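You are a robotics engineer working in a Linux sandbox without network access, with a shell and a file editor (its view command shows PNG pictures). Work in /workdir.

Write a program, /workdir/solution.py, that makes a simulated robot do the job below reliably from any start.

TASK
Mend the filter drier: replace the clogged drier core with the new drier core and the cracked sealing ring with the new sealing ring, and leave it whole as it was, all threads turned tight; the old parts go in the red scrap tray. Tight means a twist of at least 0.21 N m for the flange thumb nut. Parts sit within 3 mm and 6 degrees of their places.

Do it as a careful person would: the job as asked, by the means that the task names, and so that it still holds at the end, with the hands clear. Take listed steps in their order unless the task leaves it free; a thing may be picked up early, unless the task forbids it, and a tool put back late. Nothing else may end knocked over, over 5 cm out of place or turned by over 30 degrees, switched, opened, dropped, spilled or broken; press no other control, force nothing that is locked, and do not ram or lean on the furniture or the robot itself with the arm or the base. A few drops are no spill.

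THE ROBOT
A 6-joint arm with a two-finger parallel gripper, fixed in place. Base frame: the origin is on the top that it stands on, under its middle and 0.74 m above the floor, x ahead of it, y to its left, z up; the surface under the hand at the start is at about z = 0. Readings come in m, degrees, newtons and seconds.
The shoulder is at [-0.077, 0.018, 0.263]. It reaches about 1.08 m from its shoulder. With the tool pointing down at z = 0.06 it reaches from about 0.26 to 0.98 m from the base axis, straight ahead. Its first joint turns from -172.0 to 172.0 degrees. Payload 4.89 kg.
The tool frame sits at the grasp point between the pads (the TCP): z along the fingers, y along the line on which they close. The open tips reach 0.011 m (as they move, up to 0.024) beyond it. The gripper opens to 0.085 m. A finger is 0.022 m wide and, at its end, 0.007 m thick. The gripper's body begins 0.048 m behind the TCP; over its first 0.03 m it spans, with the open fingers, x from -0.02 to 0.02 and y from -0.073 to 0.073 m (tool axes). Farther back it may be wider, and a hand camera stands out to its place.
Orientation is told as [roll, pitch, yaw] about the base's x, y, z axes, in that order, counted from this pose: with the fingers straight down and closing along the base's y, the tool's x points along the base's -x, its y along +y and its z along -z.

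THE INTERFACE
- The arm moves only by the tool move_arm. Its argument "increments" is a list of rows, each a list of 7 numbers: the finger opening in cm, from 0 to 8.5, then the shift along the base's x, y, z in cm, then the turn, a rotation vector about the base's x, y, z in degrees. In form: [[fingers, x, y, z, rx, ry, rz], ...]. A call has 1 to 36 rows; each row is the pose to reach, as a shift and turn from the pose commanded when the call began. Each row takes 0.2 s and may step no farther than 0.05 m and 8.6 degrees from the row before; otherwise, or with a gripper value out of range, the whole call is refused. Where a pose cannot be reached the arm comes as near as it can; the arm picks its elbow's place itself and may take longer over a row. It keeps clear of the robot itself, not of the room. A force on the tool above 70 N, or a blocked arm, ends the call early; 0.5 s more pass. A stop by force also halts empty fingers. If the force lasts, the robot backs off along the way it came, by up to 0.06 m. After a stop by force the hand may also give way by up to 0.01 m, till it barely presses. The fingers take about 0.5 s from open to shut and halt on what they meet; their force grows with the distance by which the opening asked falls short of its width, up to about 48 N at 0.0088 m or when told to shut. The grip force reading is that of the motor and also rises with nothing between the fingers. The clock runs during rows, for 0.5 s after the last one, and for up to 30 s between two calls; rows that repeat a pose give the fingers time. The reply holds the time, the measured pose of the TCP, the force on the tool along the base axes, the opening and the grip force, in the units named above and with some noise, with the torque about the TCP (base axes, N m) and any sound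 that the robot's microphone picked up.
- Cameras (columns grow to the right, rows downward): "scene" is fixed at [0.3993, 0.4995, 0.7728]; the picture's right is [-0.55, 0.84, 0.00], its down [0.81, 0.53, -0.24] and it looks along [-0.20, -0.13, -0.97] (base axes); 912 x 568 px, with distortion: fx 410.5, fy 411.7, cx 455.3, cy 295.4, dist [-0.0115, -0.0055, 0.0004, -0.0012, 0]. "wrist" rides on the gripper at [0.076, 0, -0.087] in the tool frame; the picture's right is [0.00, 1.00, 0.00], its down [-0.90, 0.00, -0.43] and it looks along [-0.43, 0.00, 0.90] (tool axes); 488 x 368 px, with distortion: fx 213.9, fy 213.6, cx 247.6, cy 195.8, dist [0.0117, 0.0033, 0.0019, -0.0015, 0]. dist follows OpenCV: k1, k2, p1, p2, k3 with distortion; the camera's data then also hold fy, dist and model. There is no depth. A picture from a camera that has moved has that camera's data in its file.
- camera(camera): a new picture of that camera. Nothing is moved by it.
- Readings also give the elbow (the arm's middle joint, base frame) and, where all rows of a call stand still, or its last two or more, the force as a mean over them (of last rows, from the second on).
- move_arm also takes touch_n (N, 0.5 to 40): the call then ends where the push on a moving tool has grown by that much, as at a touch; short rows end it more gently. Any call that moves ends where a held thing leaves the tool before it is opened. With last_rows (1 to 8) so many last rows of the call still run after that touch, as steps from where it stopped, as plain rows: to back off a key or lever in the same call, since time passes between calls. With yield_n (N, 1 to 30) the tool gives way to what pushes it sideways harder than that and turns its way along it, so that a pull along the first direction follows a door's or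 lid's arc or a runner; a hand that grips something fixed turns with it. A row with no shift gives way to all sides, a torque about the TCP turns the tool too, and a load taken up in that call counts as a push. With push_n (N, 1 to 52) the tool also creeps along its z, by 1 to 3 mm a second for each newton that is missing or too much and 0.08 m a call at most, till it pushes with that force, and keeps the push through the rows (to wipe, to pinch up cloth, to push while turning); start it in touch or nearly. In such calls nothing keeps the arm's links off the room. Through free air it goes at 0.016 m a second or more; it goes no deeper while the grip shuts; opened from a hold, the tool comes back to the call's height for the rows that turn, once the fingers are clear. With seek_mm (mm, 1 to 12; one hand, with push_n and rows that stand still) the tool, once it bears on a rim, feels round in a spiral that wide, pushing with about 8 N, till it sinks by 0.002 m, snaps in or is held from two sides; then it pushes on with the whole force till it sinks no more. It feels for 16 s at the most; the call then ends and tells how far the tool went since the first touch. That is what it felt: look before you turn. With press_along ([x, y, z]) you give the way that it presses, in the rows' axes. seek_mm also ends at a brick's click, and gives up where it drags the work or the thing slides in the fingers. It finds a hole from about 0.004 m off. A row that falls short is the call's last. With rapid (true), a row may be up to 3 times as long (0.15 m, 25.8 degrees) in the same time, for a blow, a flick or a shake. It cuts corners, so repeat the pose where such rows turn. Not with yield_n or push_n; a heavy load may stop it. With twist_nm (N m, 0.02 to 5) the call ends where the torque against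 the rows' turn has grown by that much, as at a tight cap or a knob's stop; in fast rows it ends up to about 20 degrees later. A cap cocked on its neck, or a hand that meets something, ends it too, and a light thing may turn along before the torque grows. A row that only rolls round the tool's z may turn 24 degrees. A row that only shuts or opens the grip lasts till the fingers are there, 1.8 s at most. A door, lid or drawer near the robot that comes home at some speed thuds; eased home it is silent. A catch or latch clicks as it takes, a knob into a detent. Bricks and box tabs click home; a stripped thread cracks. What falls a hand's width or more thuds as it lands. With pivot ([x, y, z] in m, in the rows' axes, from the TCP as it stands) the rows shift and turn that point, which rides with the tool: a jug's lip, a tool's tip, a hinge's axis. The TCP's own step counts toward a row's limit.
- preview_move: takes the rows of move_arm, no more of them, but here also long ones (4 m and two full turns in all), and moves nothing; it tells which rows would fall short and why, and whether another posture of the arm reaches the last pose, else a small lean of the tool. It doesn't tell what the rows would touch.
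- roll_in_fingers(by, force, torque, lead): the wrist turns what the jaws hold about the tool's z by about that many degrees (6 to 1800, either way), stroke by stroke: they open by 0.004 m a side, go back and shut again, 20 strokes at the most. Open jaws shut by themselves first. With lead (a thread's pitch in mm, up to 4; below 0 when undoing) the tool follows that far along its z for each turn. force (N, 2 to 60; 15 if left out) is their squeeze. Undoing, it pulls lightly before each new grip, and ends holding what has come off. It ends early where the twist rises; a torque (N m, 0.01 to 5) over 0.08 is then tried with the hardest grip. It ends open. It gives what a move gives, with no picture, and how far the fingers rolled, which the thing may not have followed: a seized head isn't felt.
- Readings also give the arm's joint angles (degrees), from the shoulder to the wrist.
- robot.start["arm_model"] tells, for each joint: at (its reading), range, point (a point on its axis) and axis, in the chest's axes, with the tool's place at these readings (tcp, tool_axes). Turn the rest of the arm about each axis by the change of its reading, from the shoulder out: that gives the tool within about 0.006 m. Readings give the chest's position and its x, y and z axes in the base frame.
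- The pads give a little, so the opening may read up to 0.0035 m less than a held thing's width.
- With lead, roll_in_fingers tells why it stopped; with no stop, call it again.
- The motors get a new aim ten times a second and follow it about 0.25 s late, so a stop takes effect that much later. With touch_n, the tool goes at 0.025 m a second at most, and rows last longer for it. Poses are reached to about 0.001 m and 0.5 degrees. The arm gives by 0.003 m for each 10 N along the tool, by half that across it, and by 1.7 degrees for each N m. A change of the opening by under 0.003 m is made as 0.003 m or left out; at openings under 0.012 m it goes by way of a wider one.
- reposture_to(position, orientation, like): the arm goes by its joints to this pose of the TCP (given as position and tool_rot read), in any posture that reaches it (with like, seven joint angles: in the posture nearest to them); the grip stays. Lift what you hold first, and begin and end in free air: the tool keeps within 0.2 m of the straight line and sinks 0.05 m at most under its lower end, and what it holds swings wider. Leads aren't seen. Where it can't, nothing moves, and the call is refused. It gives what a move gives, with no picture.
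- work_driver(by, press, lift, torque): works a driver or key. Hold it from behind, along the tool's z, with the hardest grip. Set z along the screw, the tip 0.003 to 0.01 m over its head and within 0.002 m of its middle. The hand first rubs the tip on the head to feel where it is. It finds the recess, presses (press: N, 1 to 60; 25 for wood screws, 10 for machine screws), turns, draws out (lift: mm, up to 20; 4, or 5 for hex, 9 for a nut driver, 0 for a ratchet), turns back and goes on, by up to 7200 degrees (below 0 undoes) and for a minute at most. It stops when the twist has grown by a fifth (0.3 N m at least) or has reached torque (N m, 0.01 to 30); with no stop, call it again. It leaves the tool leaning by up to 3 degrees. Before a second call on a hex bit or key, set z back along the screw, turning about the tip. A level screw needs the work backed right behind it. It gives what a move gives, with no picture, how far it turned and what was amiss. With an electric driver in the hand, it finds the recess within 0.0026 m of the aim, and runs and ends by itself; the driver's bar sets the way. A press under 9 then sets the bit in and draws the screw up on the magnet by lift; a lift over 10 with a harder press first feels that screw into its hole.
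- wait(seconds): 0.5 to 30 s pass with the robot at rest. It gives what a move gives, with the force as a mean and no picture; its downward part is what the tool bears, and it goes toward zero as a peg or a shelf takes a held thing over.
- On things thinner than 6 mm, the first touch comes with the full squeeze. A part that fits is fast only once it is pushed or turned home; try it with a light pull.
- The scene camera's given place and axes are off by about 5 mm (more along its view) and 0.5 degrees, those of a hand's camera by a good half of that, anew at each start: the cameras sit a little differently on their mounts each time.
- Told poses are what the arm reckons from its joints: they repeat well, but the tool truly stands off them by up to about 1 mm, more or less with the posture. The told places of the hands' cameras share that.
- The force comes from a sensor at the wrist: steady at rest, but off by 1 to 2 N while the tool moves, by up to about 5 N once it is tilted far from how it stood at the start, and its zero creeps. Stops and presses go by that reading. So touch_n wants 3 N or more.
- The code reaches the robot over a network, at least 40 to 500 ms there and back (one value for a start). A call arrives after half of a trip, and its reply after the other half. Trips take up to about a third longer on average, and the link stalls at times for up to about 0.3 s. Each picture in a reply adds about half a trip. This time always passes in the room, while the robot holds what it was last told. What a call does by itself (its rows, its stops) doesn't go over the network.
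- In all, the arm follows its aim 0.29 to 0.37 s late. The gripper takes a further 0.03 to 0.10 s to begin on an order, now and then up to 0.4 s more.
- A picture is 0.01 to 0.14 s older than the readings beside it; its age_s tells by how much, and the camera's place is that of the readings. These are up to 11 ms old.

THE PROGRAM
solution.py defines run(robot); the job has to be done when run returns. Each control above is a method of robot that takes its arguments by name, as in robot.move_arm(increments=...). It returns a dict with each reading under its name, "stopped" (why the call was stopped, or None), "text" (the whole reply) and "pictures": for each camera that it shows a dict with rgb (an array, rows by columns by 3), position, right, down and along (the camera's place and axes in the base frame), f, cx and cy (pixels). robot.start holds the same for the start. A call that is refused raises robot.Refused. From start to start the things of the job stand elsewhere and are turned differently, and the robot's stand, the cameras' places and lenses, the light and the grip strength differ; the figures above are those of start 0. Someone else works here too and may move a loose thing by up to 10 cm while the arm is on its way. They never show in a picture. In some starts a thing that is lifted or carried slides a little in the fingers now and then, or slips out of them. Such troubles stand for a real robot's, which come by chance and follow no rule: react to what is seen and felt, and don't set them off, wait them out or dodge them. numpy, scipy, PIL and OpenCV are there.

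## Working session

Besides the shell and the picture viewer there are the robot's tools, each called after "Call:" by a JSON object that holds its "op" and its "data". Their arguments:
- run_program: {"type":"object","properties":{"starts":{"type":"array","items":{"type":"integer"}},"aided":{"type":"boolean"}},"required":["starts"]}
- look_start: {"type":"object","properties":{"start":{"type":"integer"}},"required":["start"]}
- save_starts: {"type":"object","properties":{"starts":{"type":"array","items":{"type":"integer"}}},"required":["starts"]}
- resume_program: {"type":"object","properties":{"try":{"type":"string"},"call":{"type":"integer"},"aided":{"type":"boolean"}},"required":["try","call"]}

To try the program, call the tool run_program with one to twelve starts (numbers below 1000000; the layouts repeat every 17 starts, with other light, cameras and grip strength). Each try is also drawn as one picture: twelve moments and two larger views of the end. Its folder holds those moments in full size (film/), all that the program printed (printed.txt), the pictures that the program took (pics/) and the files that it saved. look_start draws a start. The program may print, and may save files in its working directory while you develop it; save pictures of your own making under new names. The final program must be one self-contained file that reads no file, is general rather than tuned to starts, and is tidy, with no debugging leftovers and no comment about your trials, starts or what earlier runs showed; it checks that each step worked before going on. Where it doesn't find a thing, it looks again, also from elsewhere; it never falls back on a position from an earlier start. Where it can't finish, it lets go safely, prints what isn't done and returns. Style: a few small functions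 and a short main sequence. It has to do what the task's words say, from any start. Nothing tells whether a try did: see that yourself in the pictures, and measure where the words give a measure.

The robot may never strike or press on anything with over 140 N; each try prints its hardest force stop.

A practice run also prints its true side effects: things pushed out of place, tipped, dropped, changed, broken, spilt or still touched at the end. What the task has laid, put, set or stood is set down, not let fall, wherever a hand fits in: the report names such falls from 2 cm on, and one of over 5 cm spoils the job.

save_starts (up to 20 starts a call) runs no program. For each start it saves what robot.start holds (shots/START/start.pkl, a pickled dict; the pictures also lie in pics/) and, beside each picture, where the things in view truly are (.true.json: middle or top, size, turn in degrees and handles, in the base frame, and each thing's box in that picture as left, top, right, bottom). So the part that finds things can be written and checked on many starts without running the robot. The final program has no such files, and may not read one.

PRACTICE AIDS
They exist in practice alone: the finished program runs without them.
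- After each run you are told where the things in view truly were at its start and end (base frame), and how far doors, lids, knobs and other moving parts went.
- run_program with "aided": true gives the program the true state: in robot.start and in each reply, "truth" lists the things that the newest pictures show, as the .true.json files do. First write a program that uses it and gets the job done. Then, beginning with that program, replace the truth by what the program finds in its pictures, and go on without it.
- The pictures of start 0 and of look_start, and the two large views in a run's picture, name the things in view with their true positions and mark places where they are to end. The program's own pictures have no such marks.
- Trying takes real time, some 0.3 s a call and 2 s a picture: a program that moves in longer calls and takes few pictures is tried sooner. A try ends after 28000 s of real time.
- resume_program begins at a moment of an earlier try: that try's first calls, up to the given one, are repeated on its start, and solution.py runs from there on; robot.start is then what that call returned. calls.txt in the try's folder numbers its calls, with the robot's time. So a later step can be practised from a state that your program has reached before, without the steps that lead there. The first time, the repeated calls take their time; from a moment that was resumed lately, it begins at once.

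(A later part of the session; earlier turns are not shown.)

Call:
{"op": "run_program", "data": {"starts": [12,22,34,35,36,37,38,39,40,41,42,43], "aided": true}}

```text
start 12: the program ran to its end; ended at 220 s after 147 calls; force stops 0; side effects: none; picture: runs/016_start12/film.png
truly, at the start (base frame, m): new drier core middle [0.012, 0.477, 0.038], turned -160.0 degrees; new sealing ring middle [0.291, 0.524, 0.004], turned 2.0 degrees; drier shell middle [0.17, 0.54, 0.103], turned 90.0 degrees; flange thumb nut middle [0.17, 0.484, 0.058], turned 90.0 degrees; flange thumb nut middle [0.17, 0.596, 0.058], turned 90.0 degrees; scrap top [0.17, 0.8, 0.004], turned 90.0 degrees
truly, at the end (base frame, m): new drier core middle [0.012, 0.477, 0.038], turned -165.0 degrees; new sealing ring middle [0.293, 0.524, 0.004], turned 3.0 degrees; drier shell middle [0.17, 0.54, 0.103], turned 90.0 degrees; flange thumb nut middle [0.17, 0.484, 0.058], turned 90.0 degrees; flange thumb nut middle [0.17, 0.596, 0.058], turned 90.0 degrees; cracked sealing ring middle [0.17, 0.54, 0.04], turned 90.0 degrees; scrap top [0.17, 0.8, 0.004], turned 90.0 degrees; red scrap tray middle [0.17, 0.8, 0.015], turned 90.0 degrees
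DONE

start 22: the program ran to its end; ended at 229 s after 148 calls; force stops 0; side effects: none; picture: runs/016_start22/film.png
truly, at the start (base frame, m): new drier core middle [0.245, 0.713, 0.038], turned 121.0 degrees; new sealing ring middle [0.357, 0.615, 0.004], turned 154.0 degrees; drier shell middle [0.17, 0.59, 0.103], turned 90.0 degrees; flange thumb nut middle [0.17, 0.534, 0.058], turned 90.0 degrees; flange thumb nut middle [0.17, 0.646, 0.058], turned 90.0 degrees; scrap top [0.17, 0.85, 0.004], turned 90.0 degrees; drier leaflet middle [-0.194, 0.59, 0.243], turned 90.0 degrees
truly, at the end (base frame, m): new drier core middle [0.243, 0.714, 0.038], turned 123.0 degrees; new sealing ring middle [0.346, 0.576, 0.004], turned 143.0 degrees; drier shell middle [0.17, 0.59, 0.103], turned 90.0 degrees; flange thumb nut middle [0.17, 0.534, 0.058], turned 90.0 degrees; flange thumb nut middle [0.17, 0.646, 0.058], turned 90.0 degrees; cracked sealing ring middle [0.17, 0.59, 0.04], turned 90.0 degrees; scrap top [0.17, 0.85, 0.004], turned 90.0 degrees; red scrap tray middle [0.17, 0.85, 0.015], turned 90.0 degrees
NOTE ring 0 leg 5 t 8 [-0.0, -23.0, -24.0, 0.0, 10.0] [-2.0, -23.0, -26.0, 6.0, 9.0] None
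NOTE ring 2 leg 9 t 14 [-0.0, -23.0, -24.0, 0.0, 10.0] [-37.0, -12.0, -94.0, 0.0, 6.0] stopped in row 4: the held thing left the tool; the commanded pose is now the measured one
DONE

start 34: the program ran to its end; ended at 219 s after 147 calls; force stops 0; side effects: none; picture: runs/016_start34/film.png
truly, at the start (base frame, m): new drier core middle [0.262, 0.361, 0.038], turned 111.0 degrees; new sealing ring middle [0.019, 0.611, 0.004], turned 176.0 degrees; drier shell middle [0.17, 0.59, 0.103], turned 90.0 degrees; flange thumb nut middle [0.17, 0.534, 0.058], turned 90.0 degrees; flange thumb nut middle [0.17, 0.646, 0.058], turned 90.0 degrees; scrap top [0.17, 0.85, 0.004], turned 90.0 degrees; drier leaflet middle [-0.194, 0.59, 0.243], turned 90.0 degrees
truly, at the end (base frame, m): new drier core middle [0.261, 0.361, 0.038], turned 111.0 degrees; new sealing ring middle [0.018, 0.611, 0.004], turned 179.0 degrees; drier shell middle [0.17, 0.59, 0.103], turned 90.0 degrees; flange thumb nut middle [0.17, 0.534, 0.058], turned 90.0 degrees; flange thumb nut middle [0.17, 0.646, 0.058], turned 90.0 degrees; cracked sealing ring middle [0.17, 0.59, 0.04], turned 90.0 degrees; scrap top [0.17, 0.85, 0.004], turned 90.0 degrees; drier leaflet middle [-0.194, 0.59, 0.243], turned 90.0 degrees; red scrap tray middle [0.17, 0.85, 0.015], turned 90.0 degrees
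DONE

start 35: the program ran to its end; ended at 215 s after 146 calls; force stops 0; side effects: none; picture: runs/016_start35/film.png
truly, at the start (base frame, m): new drier core middle [0.113, 0.394, 0.038], turned 25.0 degrees; new sealing ring middle [0.175, 0.665, 0.004], turned 100.0 degrees; drier shell middle [0.22, 0.54, 0.103], turned 90.0 degrees; flange thumb nut middle [0.22, 0.484, 0.058], turned 90.0 degrees; flange thumb nut middle [0.22, 0.596, 0.058], turned 90.0 degrees; scrap top [0.22, 0.8, 0.004], turned 90.0 degrees
truly, at the end (base frame, m): new drier core middle [0.115, 0.396, 0.038], turned 12.0 degrees; new sealing ring middle [0.174, 0.665, 0.004], turned 100.0 degrees; drier shell middle [0.22, 0.54, 0.103], turned 90.0 degrees; flange thumb nut middle [0.22, 0.596, 0.058], turned 90.0 degrees; scrap top [0.22, 0.8, 0.004], turned 90.0 degrees; red scrap tray middle [0.22, 0.8, 0.015], turned 90.0 degrees; drier leaflet middle [-0.144, 0.54, 0.243], turned 90.0 degrees
DONE

start 36: the program ran to its end; ended at 209 s after 143 calls; force stops 0; side effects: fd seal on the floor; picture: runs/016_start36/film.png
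truly, at the start (base frame, m): new drier core middle [0.11, 0.72, 0.038], turned 1.0 degrees; new sealing ring middle [0.31, 0.449, 0.004], turned -85.0 degrees; drier shell middle [0.22, 0.59, 0.103], turned 90.0 degrees; flange thumb nut middle [0.22, 0.534, 0.058], turned 90.0 degrees; flange thumb nut middle [0.22, 0.646, 0.058], turned 90.0 degrees; scrap top [0.22, 0.85, 0.004], turned 90.0 degrees; drier leaflet middle [-0.144, 0.59, 0.243], turned 90.0 degrees
truly, at the end (base frame, m): new drier core middle [0.108, 0.721, 0.038], turned -4.0 degrees; new sealing ring middle [0.624, 0.462, 0.029], turned 41.0 degrees; drier shell middle [0.22, 0.59, 0.103], turned 90.0 degrees; flange thumb nut middle [0.22, 0.534, 0.058], turned 90.0 degrees; flange thumb nut middle [0.22, 0.646, 0.058], turned 90.0 degrees; scrap top [0.22, 0.85, 0.004], turned 90.0 degrees
NOTE ring 2 leg 4 t 6 [1.0, 23.0, -24.0, 0.0, 10.0] [38.0, -55.0, -197.0, 74.0, 6.0] stopped in row 4: the held thing left the tool; the commanded pose is now the measured one
NOTE down {'name': 'new sealing ring', 'centre': [0.597, 0.457, 0.029], 'size': [0.055, 0.055, 0.008], 'yaw': 25.0, 'tilt': 87, 'foot_top_z': [-0.005, 0.063]}

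start 37: the program ran to its end; ended at 252 s after 159 calls; force stops 0; side effects: none; picture: runs/016_start37/film.png
truly, at the start (base frame, m): new drier core middle [0.524, 0.031, 0.038], turned 130.0 degrees; new sealing ring middle [0.391, -0.194, 0.004], turned -51.0 degrees; drier shell middle [0.615, -0.219, 0.103], turned -45.0 degrees; flange thumb nut middle [0.576, -0.18, 0.058], turned -45.0 degrees; flange thumb nut middle [0.655, -0.259, 0.058], turned -45.0 degrees; scrap top [0.799, -0.403, 0.004], turned -45.0 degrees
truly, at the end (base frame, m): new drier core middle [0.527, 0.032, 0.038], turned 133.0 degrees; new sealing ring middle [0.403, -0.104, 0.004], turned -52.0 degrees; drier shell middle [0.615, -0.219, 0.103], turned -45.0 degrees; flange thumb nut middle [0.576, -0.18, 0.058], turned -45.0 degrees; flange thumb nut middle [0.655, -0.259, 0.058], turned -45.0 degrees; scrap top [0.799, -0.403, 0.004], turned -45.0 degrees
MOVED late
MOVED ring [ 0.399 -0.137  0.   ] [ 0.402 -0.105  0.004]
DONE

start 38: the program ran to its end; ended at 224 s after 145 calls; force stops 0; side effects: none; picture: runs/016_start38/film.png
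truly, at the start (base frame, m): new drier core middle [0.558, -0.041, 0.038], turned 5.0 degrees; new sealing ring middle [0.541, -0.275, 0.004], turned 27.0 degrees; drier shell middle [0.615, -0.219, 0.103], turned -45.0 degrees; flange thumb nut middle [0.576, -0.179, 0.058], turned -45.0 degrees; flange thumb nut middle [0.655, -0.259, 0.058], turned -45.0 degrees; cracked sealing ring middle [0.615, -0.219, 0.04], turned -45.0 degrees; scrap top [0.799, -0.403, 0.004], turned -45.0 degrees
truly, at the end (base frame, m): new drier core middle [0.558, -0.041, 0.038], turned 3.0 degrees; new sealing ring middle [0.539, -0.278, 0.004], turned 31.0 degrees; drier shell middle [0.615, -0.219, 0.103], turned -45.0 degrees; flange thumb nut middle [0.576, -0.179, 0.058], turned -45.0 degrees; flange thumb nut middle [0.655, -0.259, 0.058], turned -45.0 degrees; cracked sealing ring middle [0.615, -0.219, 0.04], turned -45.0 degrees; scrap top [0.799, -0.403, 0.004], turned -45.0 degrees; red scrap tray middle [0.799, -0.403, 0.015], turned -45.0 degrees
DONE

start 39: the program ran to its end; ended at 174 s after 138 calls; force stops 0; side effects: none; picture: runs/016_start39/film.png
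truly, at the start (base frame, m): new drier core middle [0.245, 0.713, 0.038], turned 121.0 degrees; new sealing ring middle [0.357, 0.615, 0.004], turned 154.0 degrees; drier shell middle [0.17, 0.59, 0.103], turned 90.0 degrees; flange thumb nut middle [0.17, 0.534, 0.058], turned 90.0 degrees; flange thumb nut middle [0.17, 0.646, 0.058], turned 90.0 degrees; scrap top [0.17, 0.85, 0.004], turned 90.0 degrees; drier leaflet middle [-0.194, 0.59, 0.243], turned 90.0 degrees
truly, at the end (base frame, m): new drier core middle [0.245, 0.713, 0.038], turned 130.0 degrees; new sealing ring middle [0.346, 0.647, 0.004], turned 166.0 degrees; drier shell middle [0.17, 0.59, 0.103], turned 90.0 degrees; flange thumb nut middle [0.17, 0.534, 0.058], turned 90.0 degrees; flange thumb nut middle [0.17, 0.646, 0.058], turned 90.0 degrees; cracked sealing ring middle [0.17, 0.59, 0.04], turned 90.0 degrees; scrap top [0.17, 0.85, 0.004], turned 90.0 degrees; red scrap tray middle [0.17, 0.85, 0.015], turned 90.0 degrees
NOTE ring 0 leg 1 t 2 [-1.0, -22.0, -25.0, 0.0, 10.0] [1.0, -23.0, -27.0, 7.0, 9.0] None
NOTE ring 1 leg 9 t 12 [-0.0, -22.0, -24.0, 0.0, 10.0] [30.0, -11.0, -94.0, 0.0, 6.0] stopped in row 4: the held thing left the tool; the commanded pose is now the measured one
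NOTE ring 2 leg 1 t 2 [0.0, 24.0, -25.0, 0.0, 10.0] [1.0, 19.0, -96.0, 0.0, 5.0] stopped in row 2: the held thing left the tool; the commanded pose is now the measured one
DONE

start 40: the program ran to its end; ended at 77 s after 98 calls; force stops 0; side effects: none; picture: runs/016_start40/film.png
truly, at the start (base frame, m): new drier core middle [0.167, -0.403, 0.038], turned 62.0 degrees; new sealing ring middle [0.359, -0.432, 0.004], turned -55.0 degrees; drier shell middle [0.28, -0.59, 0.103], turned -90.0 degrees; flange thumb nut middle [0.28, -0.534, 0.058], turned -90.0 degrees; flange thumb nut middle [0.28, -0.646, 0.058], turned -90.0 degrees; scrap top [0.28, -0.85, 0.004], turned -90.0 degrees
truly, at the end (base frame, m): new drier core middle [0.167, -0.403, 0.038], turned 62.0 degrees; new sealing ring middle [0.359, -0.432, 0.004], turned -55.0 degrees; drier shell middle [0.28, -0.59, 0.103], turned -90.0 degrees; flange thumb nut middle [0.28, -0.534, 0.058], turned -90.0 degrees; flange thumb nut middle [0.28, -0.646, 0.058], turned -90.0 degrees; scrap top [0.28, -0.85, 0.004], turned -90.0 degrees
NOTE core 0 leg 0 t 1 [414.0, 325.0, -406.0, 0.0, 0.0] [414.0, 327.0, -435.0, 0.0, 0.0] None
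NOTE ring 0 leg 0 t 1 [585.0, 306.0, -464.0, 0.0, 6.0] [586.0, 307.0, -488.0, 0.0, 6.0] None
NOTE core 1 leg 0 t 1 [376.0, 336.0, -450.0, 0.0, 0.0] [377.0, 337.0, -466.0, 0.0, 0.0] None
NOTE ring 1 leg 0 t 1 [557.0, 324.0, -498.0, 0.0, 6.0] [557.0, 324.0, -510.0, 0.0, 6.0] None
NOTE core 2 leg 0 t 1 [353.0, 342.0, -473.0, 0.0, 0.0] [353.0, 341.0, -483.0, 0.0, 0.0] None
NOTE ring 2 leg 0 t 1 [539.0, 332.0, -515.0, 0.0, 6.0] [540.0, 332.0, -523.0, 0.0, 6.0] None
DONE

start 41: the program ran to its end; ended at 247 s after 145 calls; force stops 0; side effects: none; picture: runs/016_start41/film.png
truly, at the start (base frame, m): new drier core middle [0.535, 0.033, 0.038], turned 52.0 degrees; new sealing ring middle [0.346, -0.185, 0.004], turned -106.0 degrees; drier shell middle [0.615, -0.219, 0.103], turned -45.0 degrees; flange thumb nut middle [0.576, -0.179, 0.058], turned -45.0 degrees; flange thumb nut middle [0.655, -0.259, 0.058], turned -45.0 degrees; cracked sealing ring middle [0.615, -0.219, 0.04], turned -45.0 degrees; scrap top [0.799, -0.403, 0.004], turned -45.0 degrees
truly, at the end (base frame, m): new sealing ring middle [0.349, -0.185, 0.004], turned -102.0 degrees; drier shell middle [0.615, -0.219, 0.103], turned -45.0 degrees; flange thumb nut middle [0.576, -0.179, 0.058], turned -45.0 degrees; flange thumb nut middle [0.655, -0.259, 0.058], turned -45.0 degrees; cracked sealing ring middle [0.615, -0.219, 0.04], turned -45.0 degrees; scrap top [0.799, -0.403, 0.004], turned -45.0 degrees
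DONE

start 42: the program ran to its end; ended at 252 s after 141 calls; force stops 0; side effects: none; picture: runs/016_start42/film.png
truly, at the start (base frame, m): new drier core middle [0.299, 0.362, 0.038], turned 174.0 degrees; new sealing ring middle [0.071, 0.396, 0.004], turned -91.0 degrees; drier shell middle [0.22, 0.54, 0.103], turned 90.0 degrees; flange thumb nut middle [0.22, 0.484, 0.058], turned 90.0 degrees; flange thumb nut middle [0.22, 0.596, 0.058], turned 90.0 degrees; scrap top [0.22, 0.8, 0.004], turned 90.0 degrees; drier leaflet middle [-0.14, 0.542, 0.243], turned 92.0 degrees
truly, at the end (base frame, m): new drier core middle [0.299, 0.367, 0.038], turned -180.0 degrees; new sealing ring middle [0.139, 0.39, 0.004], turned -90.0 degrees; drier shell middle [0.22, 0.54, 0.103], turned 90.0 degrees; flange thumb nut middle [0.22, 0.484, 0.058], turned 90.0 degrees; flange thumb nut middle [0.22, 0.596, 0.058], turned 90.0 degrees; scrap top [0.22, 0.8, 0.004], turned 90.0 degrees; drier leaflet middle [-0.14, 0.542, 0.243], turned 92.0 degrees
NOTE core 1 leg 3 t 7 [0.0, 0.0, -18.0, 0.0, 37.0] [-0.0, -0.0, -21.0, 0.0, 37.0] None
NOTE core 2 leg 0 t 1 [-1.0, -0.0, -18.0, 0.0, 37.0] [5.0, 0.0, -48.0, 0.0, 37.0] None
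NOTE ring 2 leg 2 t 5 [0.0, 23.0, -23.0, 0.0, 10.0] [-7.0, -46.0, -236.0, 0.0, 5.0] stopped in row 4: the held thing left the tool; the commanded pose is now the measured one
DONE

start 43: the program ran to its end; ended at 100 s after 98 calls; force stops 0; side effects: none; picture: runs/016_start43/film.png
truly, at the start (base frame, m): new drier core middle [0.299, -0.419, 0.038], turned 22.0 degrees; new sealing ring middle [0.305, -0.302, 0.004], turned -102.0 degrees; drier shell middle [0.28, -0.59, 0.103], turned -90.0 degrees; flange thumb nut middle [0.28, -0.534, 0.058], turned -90.0 degrees; flange thumb nut middle [0.28, -0.646, 0.058], turned -90.0 degrees; scrap top [0.28, -0.85, 0.004], turned -90.0 degrees
truly, at the end (base frame, m): new drier core middle [0.299, -0.419, 0.038], turned 22.0 degrees; new sealing ring middle [0.305, -0.302, 0.004], turned -102.0 degrees; drier shell middle [0.28, -0.59, 0.103], turned -90.0 degrees; flange thumb nut middle [0.28, -0.534, 0.058], turned -90.0 degrees; flange thumb nut middle [0.28, -0.646, 0.058], turned -90.0 degrees; scrap top [0.28, -0.85, 0.004], turned -90.0 degrees
NOTE core 0 leg 0 t 2 [556.0, 307.0, -407.0, 0.0, 0.0] [557.0, 307.0, -436.0, 0.0, 0.0] None
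NOTE ring 0 leg 0 t 1 [540.0, 432.0, -465.0, 0.0, 6.0] [541.0, 433.0, -486.0, 0.0, 6.0] None
NOTE core 1 leg 0 t 1 [526.0, 320.0, -449.0, 0.0, 0.0] [527.0, 321.0, -464.0, 0.0, 0.0] None
NOTE ring 1 leg 0 t 1 [518.0, 438.0, -495.0, 0.0, 6.0] [517.0, 439.0, -505.0, 0.0, 6.0] None
NOTE core 2 leg 0 t 1 [511.0, 323.0, -470.0, 0.0, 0.0] [510.0, 325.0, -478.0, 0.0, 0.0] None
NOTE ring 2 leg 0 t 1 [503.0, 442.0, -511.0, 0.0, 6.0] [503.0, 443.0, -517.0, 0.0, 6.0] None
DONE
```

```bash
cd /workdir; ls; ls dev runs; cat dev/aided1.py
```

```text
dev
m1.png
m2.png
m3.png
pics
runs
shots
solution.py
start0
dev:
aided1.py
aided_lib.py
base.py
e1.py
e10.py
e11.py
e12.py
e2.py
e3.py
e4.py
e5.py
e6.py
e7.py
e8.py
e9.py
layouts.py
lg.sh
mont.py
pm.py
quiet.py
show.sh

runs:
002_start0
003_start0
004_start0
005_start0
006_start0
007_start0
008_start0
009_start0
010_start0
011_start0
012_start1
013_start2
013_start3
013_start4
014_start10
014_start11
014_start12
014_start13
014_start14
014_start15
014_start16
014_start5
014_start6
014_start7
014_start8
014_start9
015_start11
015_start12
015_start20
015_start21
015_start22
015_start23
015_start25
015_start26
015_start27
015_start30
015_start31
015_start32
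016_start12
016_start22
016_start34
016_start35
016_start36
016_start37
016_start38
016_start39
016_start40
016_start41
016_start42
016_start43
import numpy as np, cv2, pickle
from scipy.spatial.transform import Rotation as Rot
UP=np.array([0,0,1.])
def heading(a): return np.array([np.cos(np.radians(a)),np.sin(np.radians(a)),0])
def level(p,z): return np.array([p[0],p[1],z])
class Trouble(Exception): pass
class Arm:
    def __init__(s,robot):
        s.robot,s.state,s.opening=robot,robot.start,.085; s.n=0; s.watch=None; s.calls=0
    @property
    def pos(s): return np.array(s.state['position'])
    @property
    def rot(s): return Rot.from_euler('xyz',s.state['tool_rot'],degrees=True)
    @property
    def yaw(s):
        j,y=s.state['joint angles'],s.state['tool_rot'][2]
        return y+360*round((j[0]-j[-1]-y)/360)
    def send(s,rows,tag='',**kw):
        r=s.state=s.robot.move_arm(increments=np.array(rows,float).tolist(),**kw); s.calls+=1
        ex=[l[:120] for l in r['text'].split('\n') if l.split(':')[0] not in ('clock','position','tool_rot','contact_force','ft_torque','width','gripper_force','joint angles','elbow','chest position','chest axes',"joints allow a turn about the tool's z of",'mean force')]
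        t=[(np.round((np.array(a['centre'])-s.pos)*1000).tolist(),a['tilt']) for a in r.get('truth',[]) if s.watch and s.watch in a['name'] and np.linalg.norm(np.array(a['centre'])-s.pos)<.1]
        print(s.calls,tag,'t',r['clock'],r['position'],'%.1f'%s.yaw,'F',r.get('mean force',r['contact_force']),'Tz',r['ft_torque'][2],'w',r['width'],r['gripper_force'],t or '',ex or '')
        return r['stopped']
    def move(s,to,yaw=None,lean=(0,0,0),step=.04,hold=0,tag='move',**kw):
        yaw=s.yaw if yaw is None else yaw
        while abs(yaw-s.yaw)>170:
            s.move((s.pos+to)/2,(yaw+s.yaw)/2)
        shift,turn=np.array(to)-s.pos,yaw-s.yaw
        tip=(Rot.from_euler('z',-turn,degrees=True)*Rot.from_rotvec(lean,degrees=True)*Rot.from_euler('z',yaw,degrees=True)*s.rot.inv()).as_rotvec(degrees=True)
        n=int(min(36-hold,max(1,np.ceil(np.linalg.norm(shift)/step),np.ceil(np.hypot(turn,np.linalg.norm(tip))/8))))
        rows=[[s.opening*100,*(shift*100*k),*(Rot.from_euler('z',turn*k,degrees=True)*Rot.from_rotvec(tip*k,degrees=True)).as_rotvec(degrees=True)] for k in np.arange(1,n+1)/n]
        return s.send(rows+rows[-1:]*hold,tag,**kw)
    def settle(s,to,yaw=None,**kw):
        yaw=s.yaw if yaw is None else yaw
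        for _ in range(2):
            if np.linalg.norm((s.pos-to)*[1,1,.5])<.0009 and abs(s.yaw-yaw)<1: break
            s.move(to,yaw,**kw)
    def grip(s,w):
        s.opening=w; s.send([[w*100,0,0,0,0,0,0]]*2,'grip'); return s.state['width']
    def travel(s,to,yaw=None,clear=.2,**kw):
        z=max(clear,to[2])
        if s.pos[2]<z-.003: s.move(level(s.pos,z))
        s.move(level(to,z),yaw,**kw)
        if z>to[2]+.003: s.move(to,yaw,**kw)
    def feel(s,to,step=.003,touch=4,**kw):
        return s.move(to,step=step,touch_n=touch,tag='feel',**kw)
    def shot(s,tag,cam='wrist'):
        rep=s.robot.camera(camera=cam); s.n+=1; s.calls+=1
        pic=dict(rep['pictures'][cam])
        pickle.dump({'pic':pic,'pos':s.state['position'],'rot':s.state['tool_rot'],'w':s.state['width'],'truth':rep.get('truth'),'tag':tag},open(f'p{s.n:02d}_{tag}.pkl','wb'))
        print(s.calls,'SHOT',s.n,tag,[(a['name'].replace('flange thumb ','').replace('drier ','').replace('sealing ',''),a.get('centre',a.get('top')),a.get('tilt')) for a in rep['truth'] if 'leaf' not in a['name']])
        return rep['truth']
def near(T,name,p):
    c=[a for a in T if a['name']==name]
    if not c: return None
    return min(c,key=lambda a:np.linalg.norm(np.array(a.get('centre',a.get('top')))[:2]-p[:2]))
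def cen(a): return np.array(a.get('centre',a.get('top')))
def base_yaw(p): return np.degrees(np.arctan2(p[1],p[0]-.06)-np.arcsin(.127/np.hypot(p[0]-.06,p[1])))
def hand(w):
    side=[(w/2+.004,.011,-.024),(w/2+.018,.016,.016),(w/4+.035,.02,.04),(.05,.025,.06)]
    return np.array([(0,s*y,r,z) for y,r,z in side for s in(1,-1)]+[(0,0,.04,.048),(0,0,.06,.09),(-.076,0,.03,.06)])
class Bench:
    def __init__(s,c,yaw,tray):
        s.c,s.yaw,s.u,s.v=level(c,0),yaw,heading(yaw),heading(yaw+90); s.tray=tray; s.top=.162; s.loose={}
    def obstacles(s,skip=None):
        o=[(s.c+t*s.u,.036,.066) for t in(-.05,-.025,0,.025,.05)]+[(s.c+t*s.u,.014,.035) for t in(-.11,-.09,.09,.11)]+[(s.c,.027,s.top)]
        o+=[(s.c+a*s.u+b*s.v,.01,.008) for a in(-.072,.072) for b in(-.033,.033)]
        o+=[(s.tray+a*s.u+b*s.v,.025,.03) for a in np.linspace(-.06,.06,5) for b in(-.04,0,.04)]
        o+=[(s.c+a*s.u+b*s.v,.04,z) for a in np.linspace(-.18,.18,10) for b,z in((.29,.17),(.35,.26),(.41,.38))]
        for k,(p,r,z) in s.loose.items():
            if k!=skip:
                o.append((p,r,z))
                if k=='shell': o+=[(p+t*s.u,.02,.01) for t in(-.05,.05)]
        return np.array([(p[0],p[1],r,z) for p,r,z in o])
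    def room(s,p,yaw,w,skip=None):
        h,o=hand(w),s.obstacles(skip)
        xy=p[:2]+h[:,:1]*heading(yaw)[:2]+h[:,1:2]*heading(yaw+90)[:2]
        gap=np.linalg.norm(xy[:,None]-o[:,:2],axis=2)-h[:,2:3]-o[:,2]
        return np.maximum(gap,p[2]+h[:,3:4]-o[:,3]).min()
    def grasp(s,p,w,prefer,skip,side=0):
        opts=[(p+sg*side*heading(y+90),y,sg) for y in base_yaw(p)+np.arange(-160,161,10) for sg in(1,-1)]
        b=max(opts,key=lambda o:min(s.room(o[0],o[1],w,skip),.025)-2e-5*abs(o[1]-prefer))
        print('GRASP',skip,b,s.room(b[0],b[1],w,skip)); return b
    def spot(s,origin,r,top):
        o=s.obstacles()
        sp=[s.c+a*s.u+b*s.v for a in np.arange(-.2,.21,.02) for b in np.arange(-.22,.2,.02)]
        def score(p):
            gap=(np.linalg.norm(o[:,:2]-p[:2],axis=1)-o[:,2]-r-.4*np.minimum(np.maximum(o[:,3],top),.16)).min()
            return min(gap,.025)-.05*np.linalg.norm(p-level(origin,0))
        return max(sp,key=score)
STROKE=46
def window(b,i):
    p=b.studs[i]; j=base_yaw(p); mid=b.yaw+180*i
    mid=j+(mid-j+180)%360-180
    mid=np.clip(mid,j-172+STROKE/2,j+172-STROKE/2)
    return mid
def strokes(arm,turn,n,**kw):
    rows=[]
    for _ in range(n):
        rows+=[[0,0,0,0,0,0,0]]+[[0,0,0,0,0,0,turn*k] for k in(.5,1,1)]+[[3.6,0,0,0,0,0,turn*k] for k in(1,.5,0,0)]
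    arm.opening=.036
    return arm.send(rows,'strokes',**kw)
def held(arm,lo,hi,what):
    if not lo<arm.state['width']<hi:
        arm.shot('lost'); arm.shot('lost_s','scene')
        raise Trouble('lost '+what)
def nut_off(arm,b,i):
    p,mid=b.studs[i],window(b,i); arm.watch='nut'
    arm.travel(level(p,.12),mid,.2); arm.grip(.036); arm.settle(level(p,.12),mid)
    arm.shot('nut%d'%i)
    arm.settle(level(p,.097),mid-STROKE/2); arm.shot('nutlow%d'%i)
    if arm.feel(level(p,.081),step=.005): raise Trouble('nut blocked')
    for k in range(13):
        arm.settle(level(p,.081+.004*min(1,k/10)),mid-STROKE/2)
        if strokes(arm,STROKE,4): raise Trouble('stroke stop')
    for k in range(8):
        arm.settle(level(p,.085),mid-STROKE/2); arm.grip(0); arm.move(level(p,.085),mid+STROKE/2,step=.01)
        if not arm.feel(level(p,.1),step=.002,touch=6): break
        arm.grip(.036)
    else: raise Trouble('nut stuck')
    arm.move(level(p,.11),mid); held(arm,.024,.033,'nut'); arm.shot('nuthand%d'%i)
    q=b.spot(p,.014,.016); _,yaw,_=b.grasp(level(q,.027),.036,mid,None)
    arm.move(level(q,.12),mid); arm.move(level(q,.12),yaw); arm.shot('nutspot%d'%i); arm.move(level(q,.042)); held(arm,.024,.033,'nut')
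    arm.feel(level(q,.015)); arm.grip(.04); arm.move(level(q,.08)); 
    b.loose['nut%d'%i]=(level(cen(near(arm.shot('nutparked%d'%i),'flange thumb nut',q)),0),.015,.016)
def shell_off(arm,b):
    arm.watch='shell'
    arm.travel(level(b.c,.2),b.yaw,.2); arm.grip(.07); arm.settle(level(b.c,.2),b.yaw); arm.shot('shell')
    arm.settle(level(b.c,.165))
    if arm.feel(level(b.c,.125),step=.005): raise Trouble('shell blocked')
    arm.settle(level(b.c,.125)); arm.grip(0); held(arm,.048,.055,'shell'); arm.shot('shellgrip')
    arm.feel(level(b.c,.15),step=.005,touch=20); arm.move(level(b.c,.215),step=.02); held(arm,.048,.055,'shell'); arm.shot('shellhand')
    b.top=.121
    q=b.spot(b.c,.06,.118)
    arm.move(level(q,.215),step=.03); arm.shot('shellspot'); arm.move(level(q,.1),step=.03); held(arm,.048,.055,'shell')
    arm.feel(level(q,.07)); arm.grip(.075); arm.move(level(q,.17))
    b.loose['shell']=(level(cen(near(arm.shot('shellparked'),'drier shell',q)),0),.032,.118)
def tray_now(arm,b,tag):
    t=near(arm.shot(tag),'scrap',b.tray)
    if t is not None: b.tray=level(cen(t),0)
def core_out(arm,b):
    arm.watch='clogged'
    arm.travel(level(b.c,.17),b.yaw,.17); arm.grip(.06); arm.settle(level(b.c,.15),b.yaw); arm.shot('oldcore')
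    if arm.feel(level(b.c,.10),step=.005): raise Trouble('core blocked')
    arm.grip(0); held(arm,.034,.043,'old core')
    arm.feel(level(b.c,.135),step=.005,touch=35); held(arm,.034,.043,'old core'); b.top=.066
    arm.move(level(b.c,.145)); tray_now(arm,b,'oldcorehand')
    arm.move(level(b.tray+.04*b.u,.145)); tray_now(arm,b,'tray'); q=b.tray+.04*b.u
    arm.move(level(q,.145)); arm.move(level(q,.075)); held(arm,.034,.043,'old core'); arm.feel(level(q,.04)); arm.grip(.06); arm.move(level(q,.15)); arm.shot('oldcoreparked')
    b.loose['oldcore']=(q,.019,.08)
def ring_out(arm,b):
    arm.watch='cracked'; c=b.c
    d=b.v if (b.loose['shell'][0]-c)@b.v<0 else -b.v
    arm.travel(level(c,.11),b.yaw,.15); arm.grip(.065); arm.settle(level(c,.11),b.yaw); arm.shot('oldring')
    arm.settle(level(c,.075)); arm.feel(level(c,.057)); arm.grip(0)
    arm.move(arm.pos+.011*UP,step=.004); arm.move(arm.pos+.013*d,step=.005); arm.feel(arm.pos-.005*UP,step=.002,touch=3); arm.grip(.065)
    arm.move(level(arm.pos,.11)); t=near(arm.shot('oldringup'),'cracked sealing ring',c)
    lean=np.cross(UP,d)*15; R=Rot.from_rotvec(lean,degrees=True); nz,nd=R.apply(UP),R.apply(d)
    g=c+.011*d+.046*UP+.0235*nd+.022*nz
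    arm.grip(.02); arm.move(g+.04*nz,b.yaw,lean); arm.settle(g+.02*nz,b.yaw,lean=lean); arm.shot('oldringlean')
    arm.feel(g,yaw=b.yaw,lean=lean,touch=3); arm.grip(.006); held(arm,.0075,.014,'old ring')
    arm.move(arm.pos+.045*UP,b.yaw,lean,step=.01); arm.move(level(arm.pos,.125),b.yaw); held(arm,.0075,.014,'old ring'); tray_now(arm,b,'oldringhand')
    q=b.tray-.04*b.u+.0235*d
    arm.move(level(q,.125)); tray_now(arm,b,'tray2'); q=b.tray-.04*b.u+.0235*d
    arm.move(level(q,.125)); arm.move(level(q,.05)); held(arm,.0075,.014,'old ring'); arm.feel(level(q,.02),touch=3); arm.grip(.02); arm.move(level(q,.14)); arm.shot('oldringparked')
def approach(arm,b,key,name,z,w,look,side=0,prefer=None):
    for k in range(4):
        p,r,top=b.loose[key]
        g,yaw,sg=b.grasp(level(p,z),w,b.yaw if prefer is None else prefer,key,side)
        arm.travel(level(g,look),yaw,.19 if np.linalg.norm((arm.pos-g)[:2])>.01 else look); arm.grip(w); arm.settle(level(g,look),yaw)
        t=near(arm.shot('find'+key),name,p)
        if t is None: t=near(arm.shot('scene','scene'),name,p)
        b.loose[key]=(level(cen(t),0),r,top)
        if np.linalg.norm((cen(t)-p)[:2])<.003:
            g=g+level(cen(t)-p,0); arm.settle(level(g,z+.025),yaw); t2=near(arm.shot('findlow'+key),name,p)
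            if np.linalg.norm(cen(t2)-cen(t))>.002: print('MOVED late'); b.loose[key]=(level(cen(t2),0),r,top); continue
            if arm.feel(g,step=.005): raise Trouble('blocked at '+key)
            arm.grip(.006 if side else 0); del b.loose[key]; return sg
        print('MOVED',key,p,cen(t))
    raise Trouble('not found')
def ring_in(arm,b):
    arm.watch='new seal'; c=b.c
    sg=approach(arm,b,'ring','new sealing ring',.028,.02,.1,.0235); held(arm,.0075,.014,'ring')
    arm.move(level(arm.pos,.125),step=.02); held(arm,.0075,.014,'ring'); arm.shot('ringhand')
    q=c+sg*.0225*b.v
    arm.travel(level(q,.11),b.yaw,.17); arm.settle(level(q,.095),b.yaw); held(arm,.0075,.014,'ring'); t=near(arm.shot('ringover'),'new sealing ring',c)
    arm.settle(level(q+c-cen(t),.09))
    arm.feel(level(arm.pos,.075),step=.002,touch=3); arm.shot('ringlow'); arm.grip(.014); arm.move(level(arm.pos,.11)); arm.grip(.065)
    t=near(arm.shot('ringin'),'new sealing ring',c)
    if t['tilt']>3 or t['centre'][2]>.042: raise Trouble('ring not seated')
def core_in(arm,b):
    arm.watch='new drier'; c=b.c
    approach(arm,b,'core','new drier core',.056,.06,.13); held(arm,.034,.043,'core')
    arm.move(level(arm.pos,.14),step=.02); held(arm,.034,.043,'core'); arm.shot('corehand')
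    arm.travel(level(c,.14),b.yaw,.19); arm.settle(level(c,.135),b.yaw); held(arm,.034,.043,'core'); t=near(arm.shot('coreover'),'new drier core',c)
    arm.settle(level(2*c-cen(t),.13)); arm.feel(level(arm.pos,.09)); arm.shot('corelow')
    if arm.pos[2]>.11: raise Trouble('core not seated')
    arm.grip(.06); arm.move(level(c,.17)); arm.shot('corein'); b.top=.121
def shell_on(arm,b):
    arm.watch='shell'; c=b.c; p=b.loose['shell'][0]
    for k in range(3):
        arm.travel(level(p,.16),b.yaw,.17); arm.grip(.07); arm.settle(level(p,.16),b.yaw); t=near(arm.shot('findshell'),'drier shell',p)
        moved=np.linalg.norm((cen(t)-p)[:2])>.003; p=cen(t)
        if not moved: break
        print('MOVED shell')
    yaw=b.yaw+(t['yaw']-b.yaw+90)%180-90
    arm.settle(level(p,.12),yaw)
    if arm.feel(level(p,.081),step=.005): raise Trouble('shell blocked')
    arm.grip(0); held(arm,.048,.055,'shell'); del b.loose['shell']
    arm.move(level(p,.215),step=.03); held(arm,.048,.055,'shell'); arm.move(level(c,.215),b.yaw,step=.03); arm.settle(level(c,.213),b.yaw); held(arm,.048,.055,'shell')
    t=near(arm.shot('shellover'),'drier shell',c); arm.settle(level(2*c-cen(t),.21))
    arm.feel(level(arm.pos,.155),step=.005); arm.shot('shellmid'); arm.feel(level(arm.pos,.115)); arm.shot('shelllow')
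    if arm.pos[2]>.135: raise Trouble('shell not seated')
    arm.grip(.07); arm.move(level(c,.2)); arm.shot('shellin'); b.top=.162
def nut_on(arm,b,i):
    arm.watch='nut'; p,mid=b.studs[i],window(b,i)
    approach(arm,b,'nut%d'%i,'flange thumb nut',.027,.04,.09,prefer=mid); held(arm,.024,.033,'nut')
    arm.move(level(arm.pos,.12),step=.02); held(arm,.024,.033,'nut'); arm.move(arm.pos,mid)
    arm.move(level(p,.12),mid); arm.settle(level(p,.1),mid+STROKE/2); held(arm,.024,.033,'nut'); t=near(arm.shot('nutover%d'%i),'flange thumb nut',p)
    arm.settle(level(2*p-cen(t),.098)); arm.feel(level(arm.pos,.078),step=.002); arm.shot('nutlow%d'%i)
    if arm.pos[2]>.09: raise Trouble('nut not on')
    for k in range(18):
        if k: arm.settle(level(p,.085-.004*min(1,k/8)),mid+STROKE/2)
        if strokes(arm,-STROKE,4 if k else 1,twist_nm=.15): break
    else: raise Trouble('never tight')
    arm.shot('nutseat%d'%i)
    if arm.yaw<mid+5:
        y=arm.yaw+45; arm.grip(.036); arm.settle(level(p,.081),min(y,mid+STROKE/2+10))
    arm.grip(0)
    for k in range(14):
        arm.send([[0,0,0,0,0,0,-2.5]],'inch')
        if arm.state['ft_torque'][2]>.42: break
    arm.grip(.036); arm.move(level(p,.12)); arm.shot('nuton%d'%i)
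def run(robot):
    arm=Arm(robot); T=robot.start['truth']
    c=cen(near(T,'drier shell',UP)); tray=cen(near(T,'scrap',UP)); y0=near(T,'drier shell',UP)['yaw']
    yaw=y0 if heading(y0)@(tray-c)>0 else y0+180; yaw=(yaw+180)%360-180
    b=Bench(c,yaw,level(tray,0)); c=b.c; b.studs=[c-.056*b.u,c+.056*b.u]
    try:
        arm.travel(level(c-.03*b.v,.33),yaw+90,.33); T=arm.shot('survey')+T
        for key,name,r,top in(('ring','new sealing ring',.028,.008),('core','new drier core',.019,.075)):
            b.loose[key]=(level(cen([a for a in T if a['name']==name][0]),0),r,top)
        arm.move(level(c+.04*b.v,.195),yaw+90); arm.shot('cal0')
        arm.move(level(c-.04*b.v,.195),yaw+90); arm.shot('cal1')
        arm.move(level(c+.04*b.v,.195),yaw-90); arm.shot('cal2')
        arm.move(level(c-.04*b.v,.195),yaw-90); arm.shot('cal3')
        for i in(0,1): nut_off(arm,b,i)
        shell_off(arm,b); core_out(arm,b); ring_out(arm,b); ring_in(arm,b); core_in(arm,b); shell_on(arm,b)
        for i in(1,0): nut_on(arm,b,i)
        arm.travel(level(c-.07*b.v,.33),yaw+90,.2); arm.shot('end'); print('DONE')
    except Exception as e:
        print('TROUBLE',repr(e)); arm.shot('trouble'); arm.shot('trouble_s','scene')
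```

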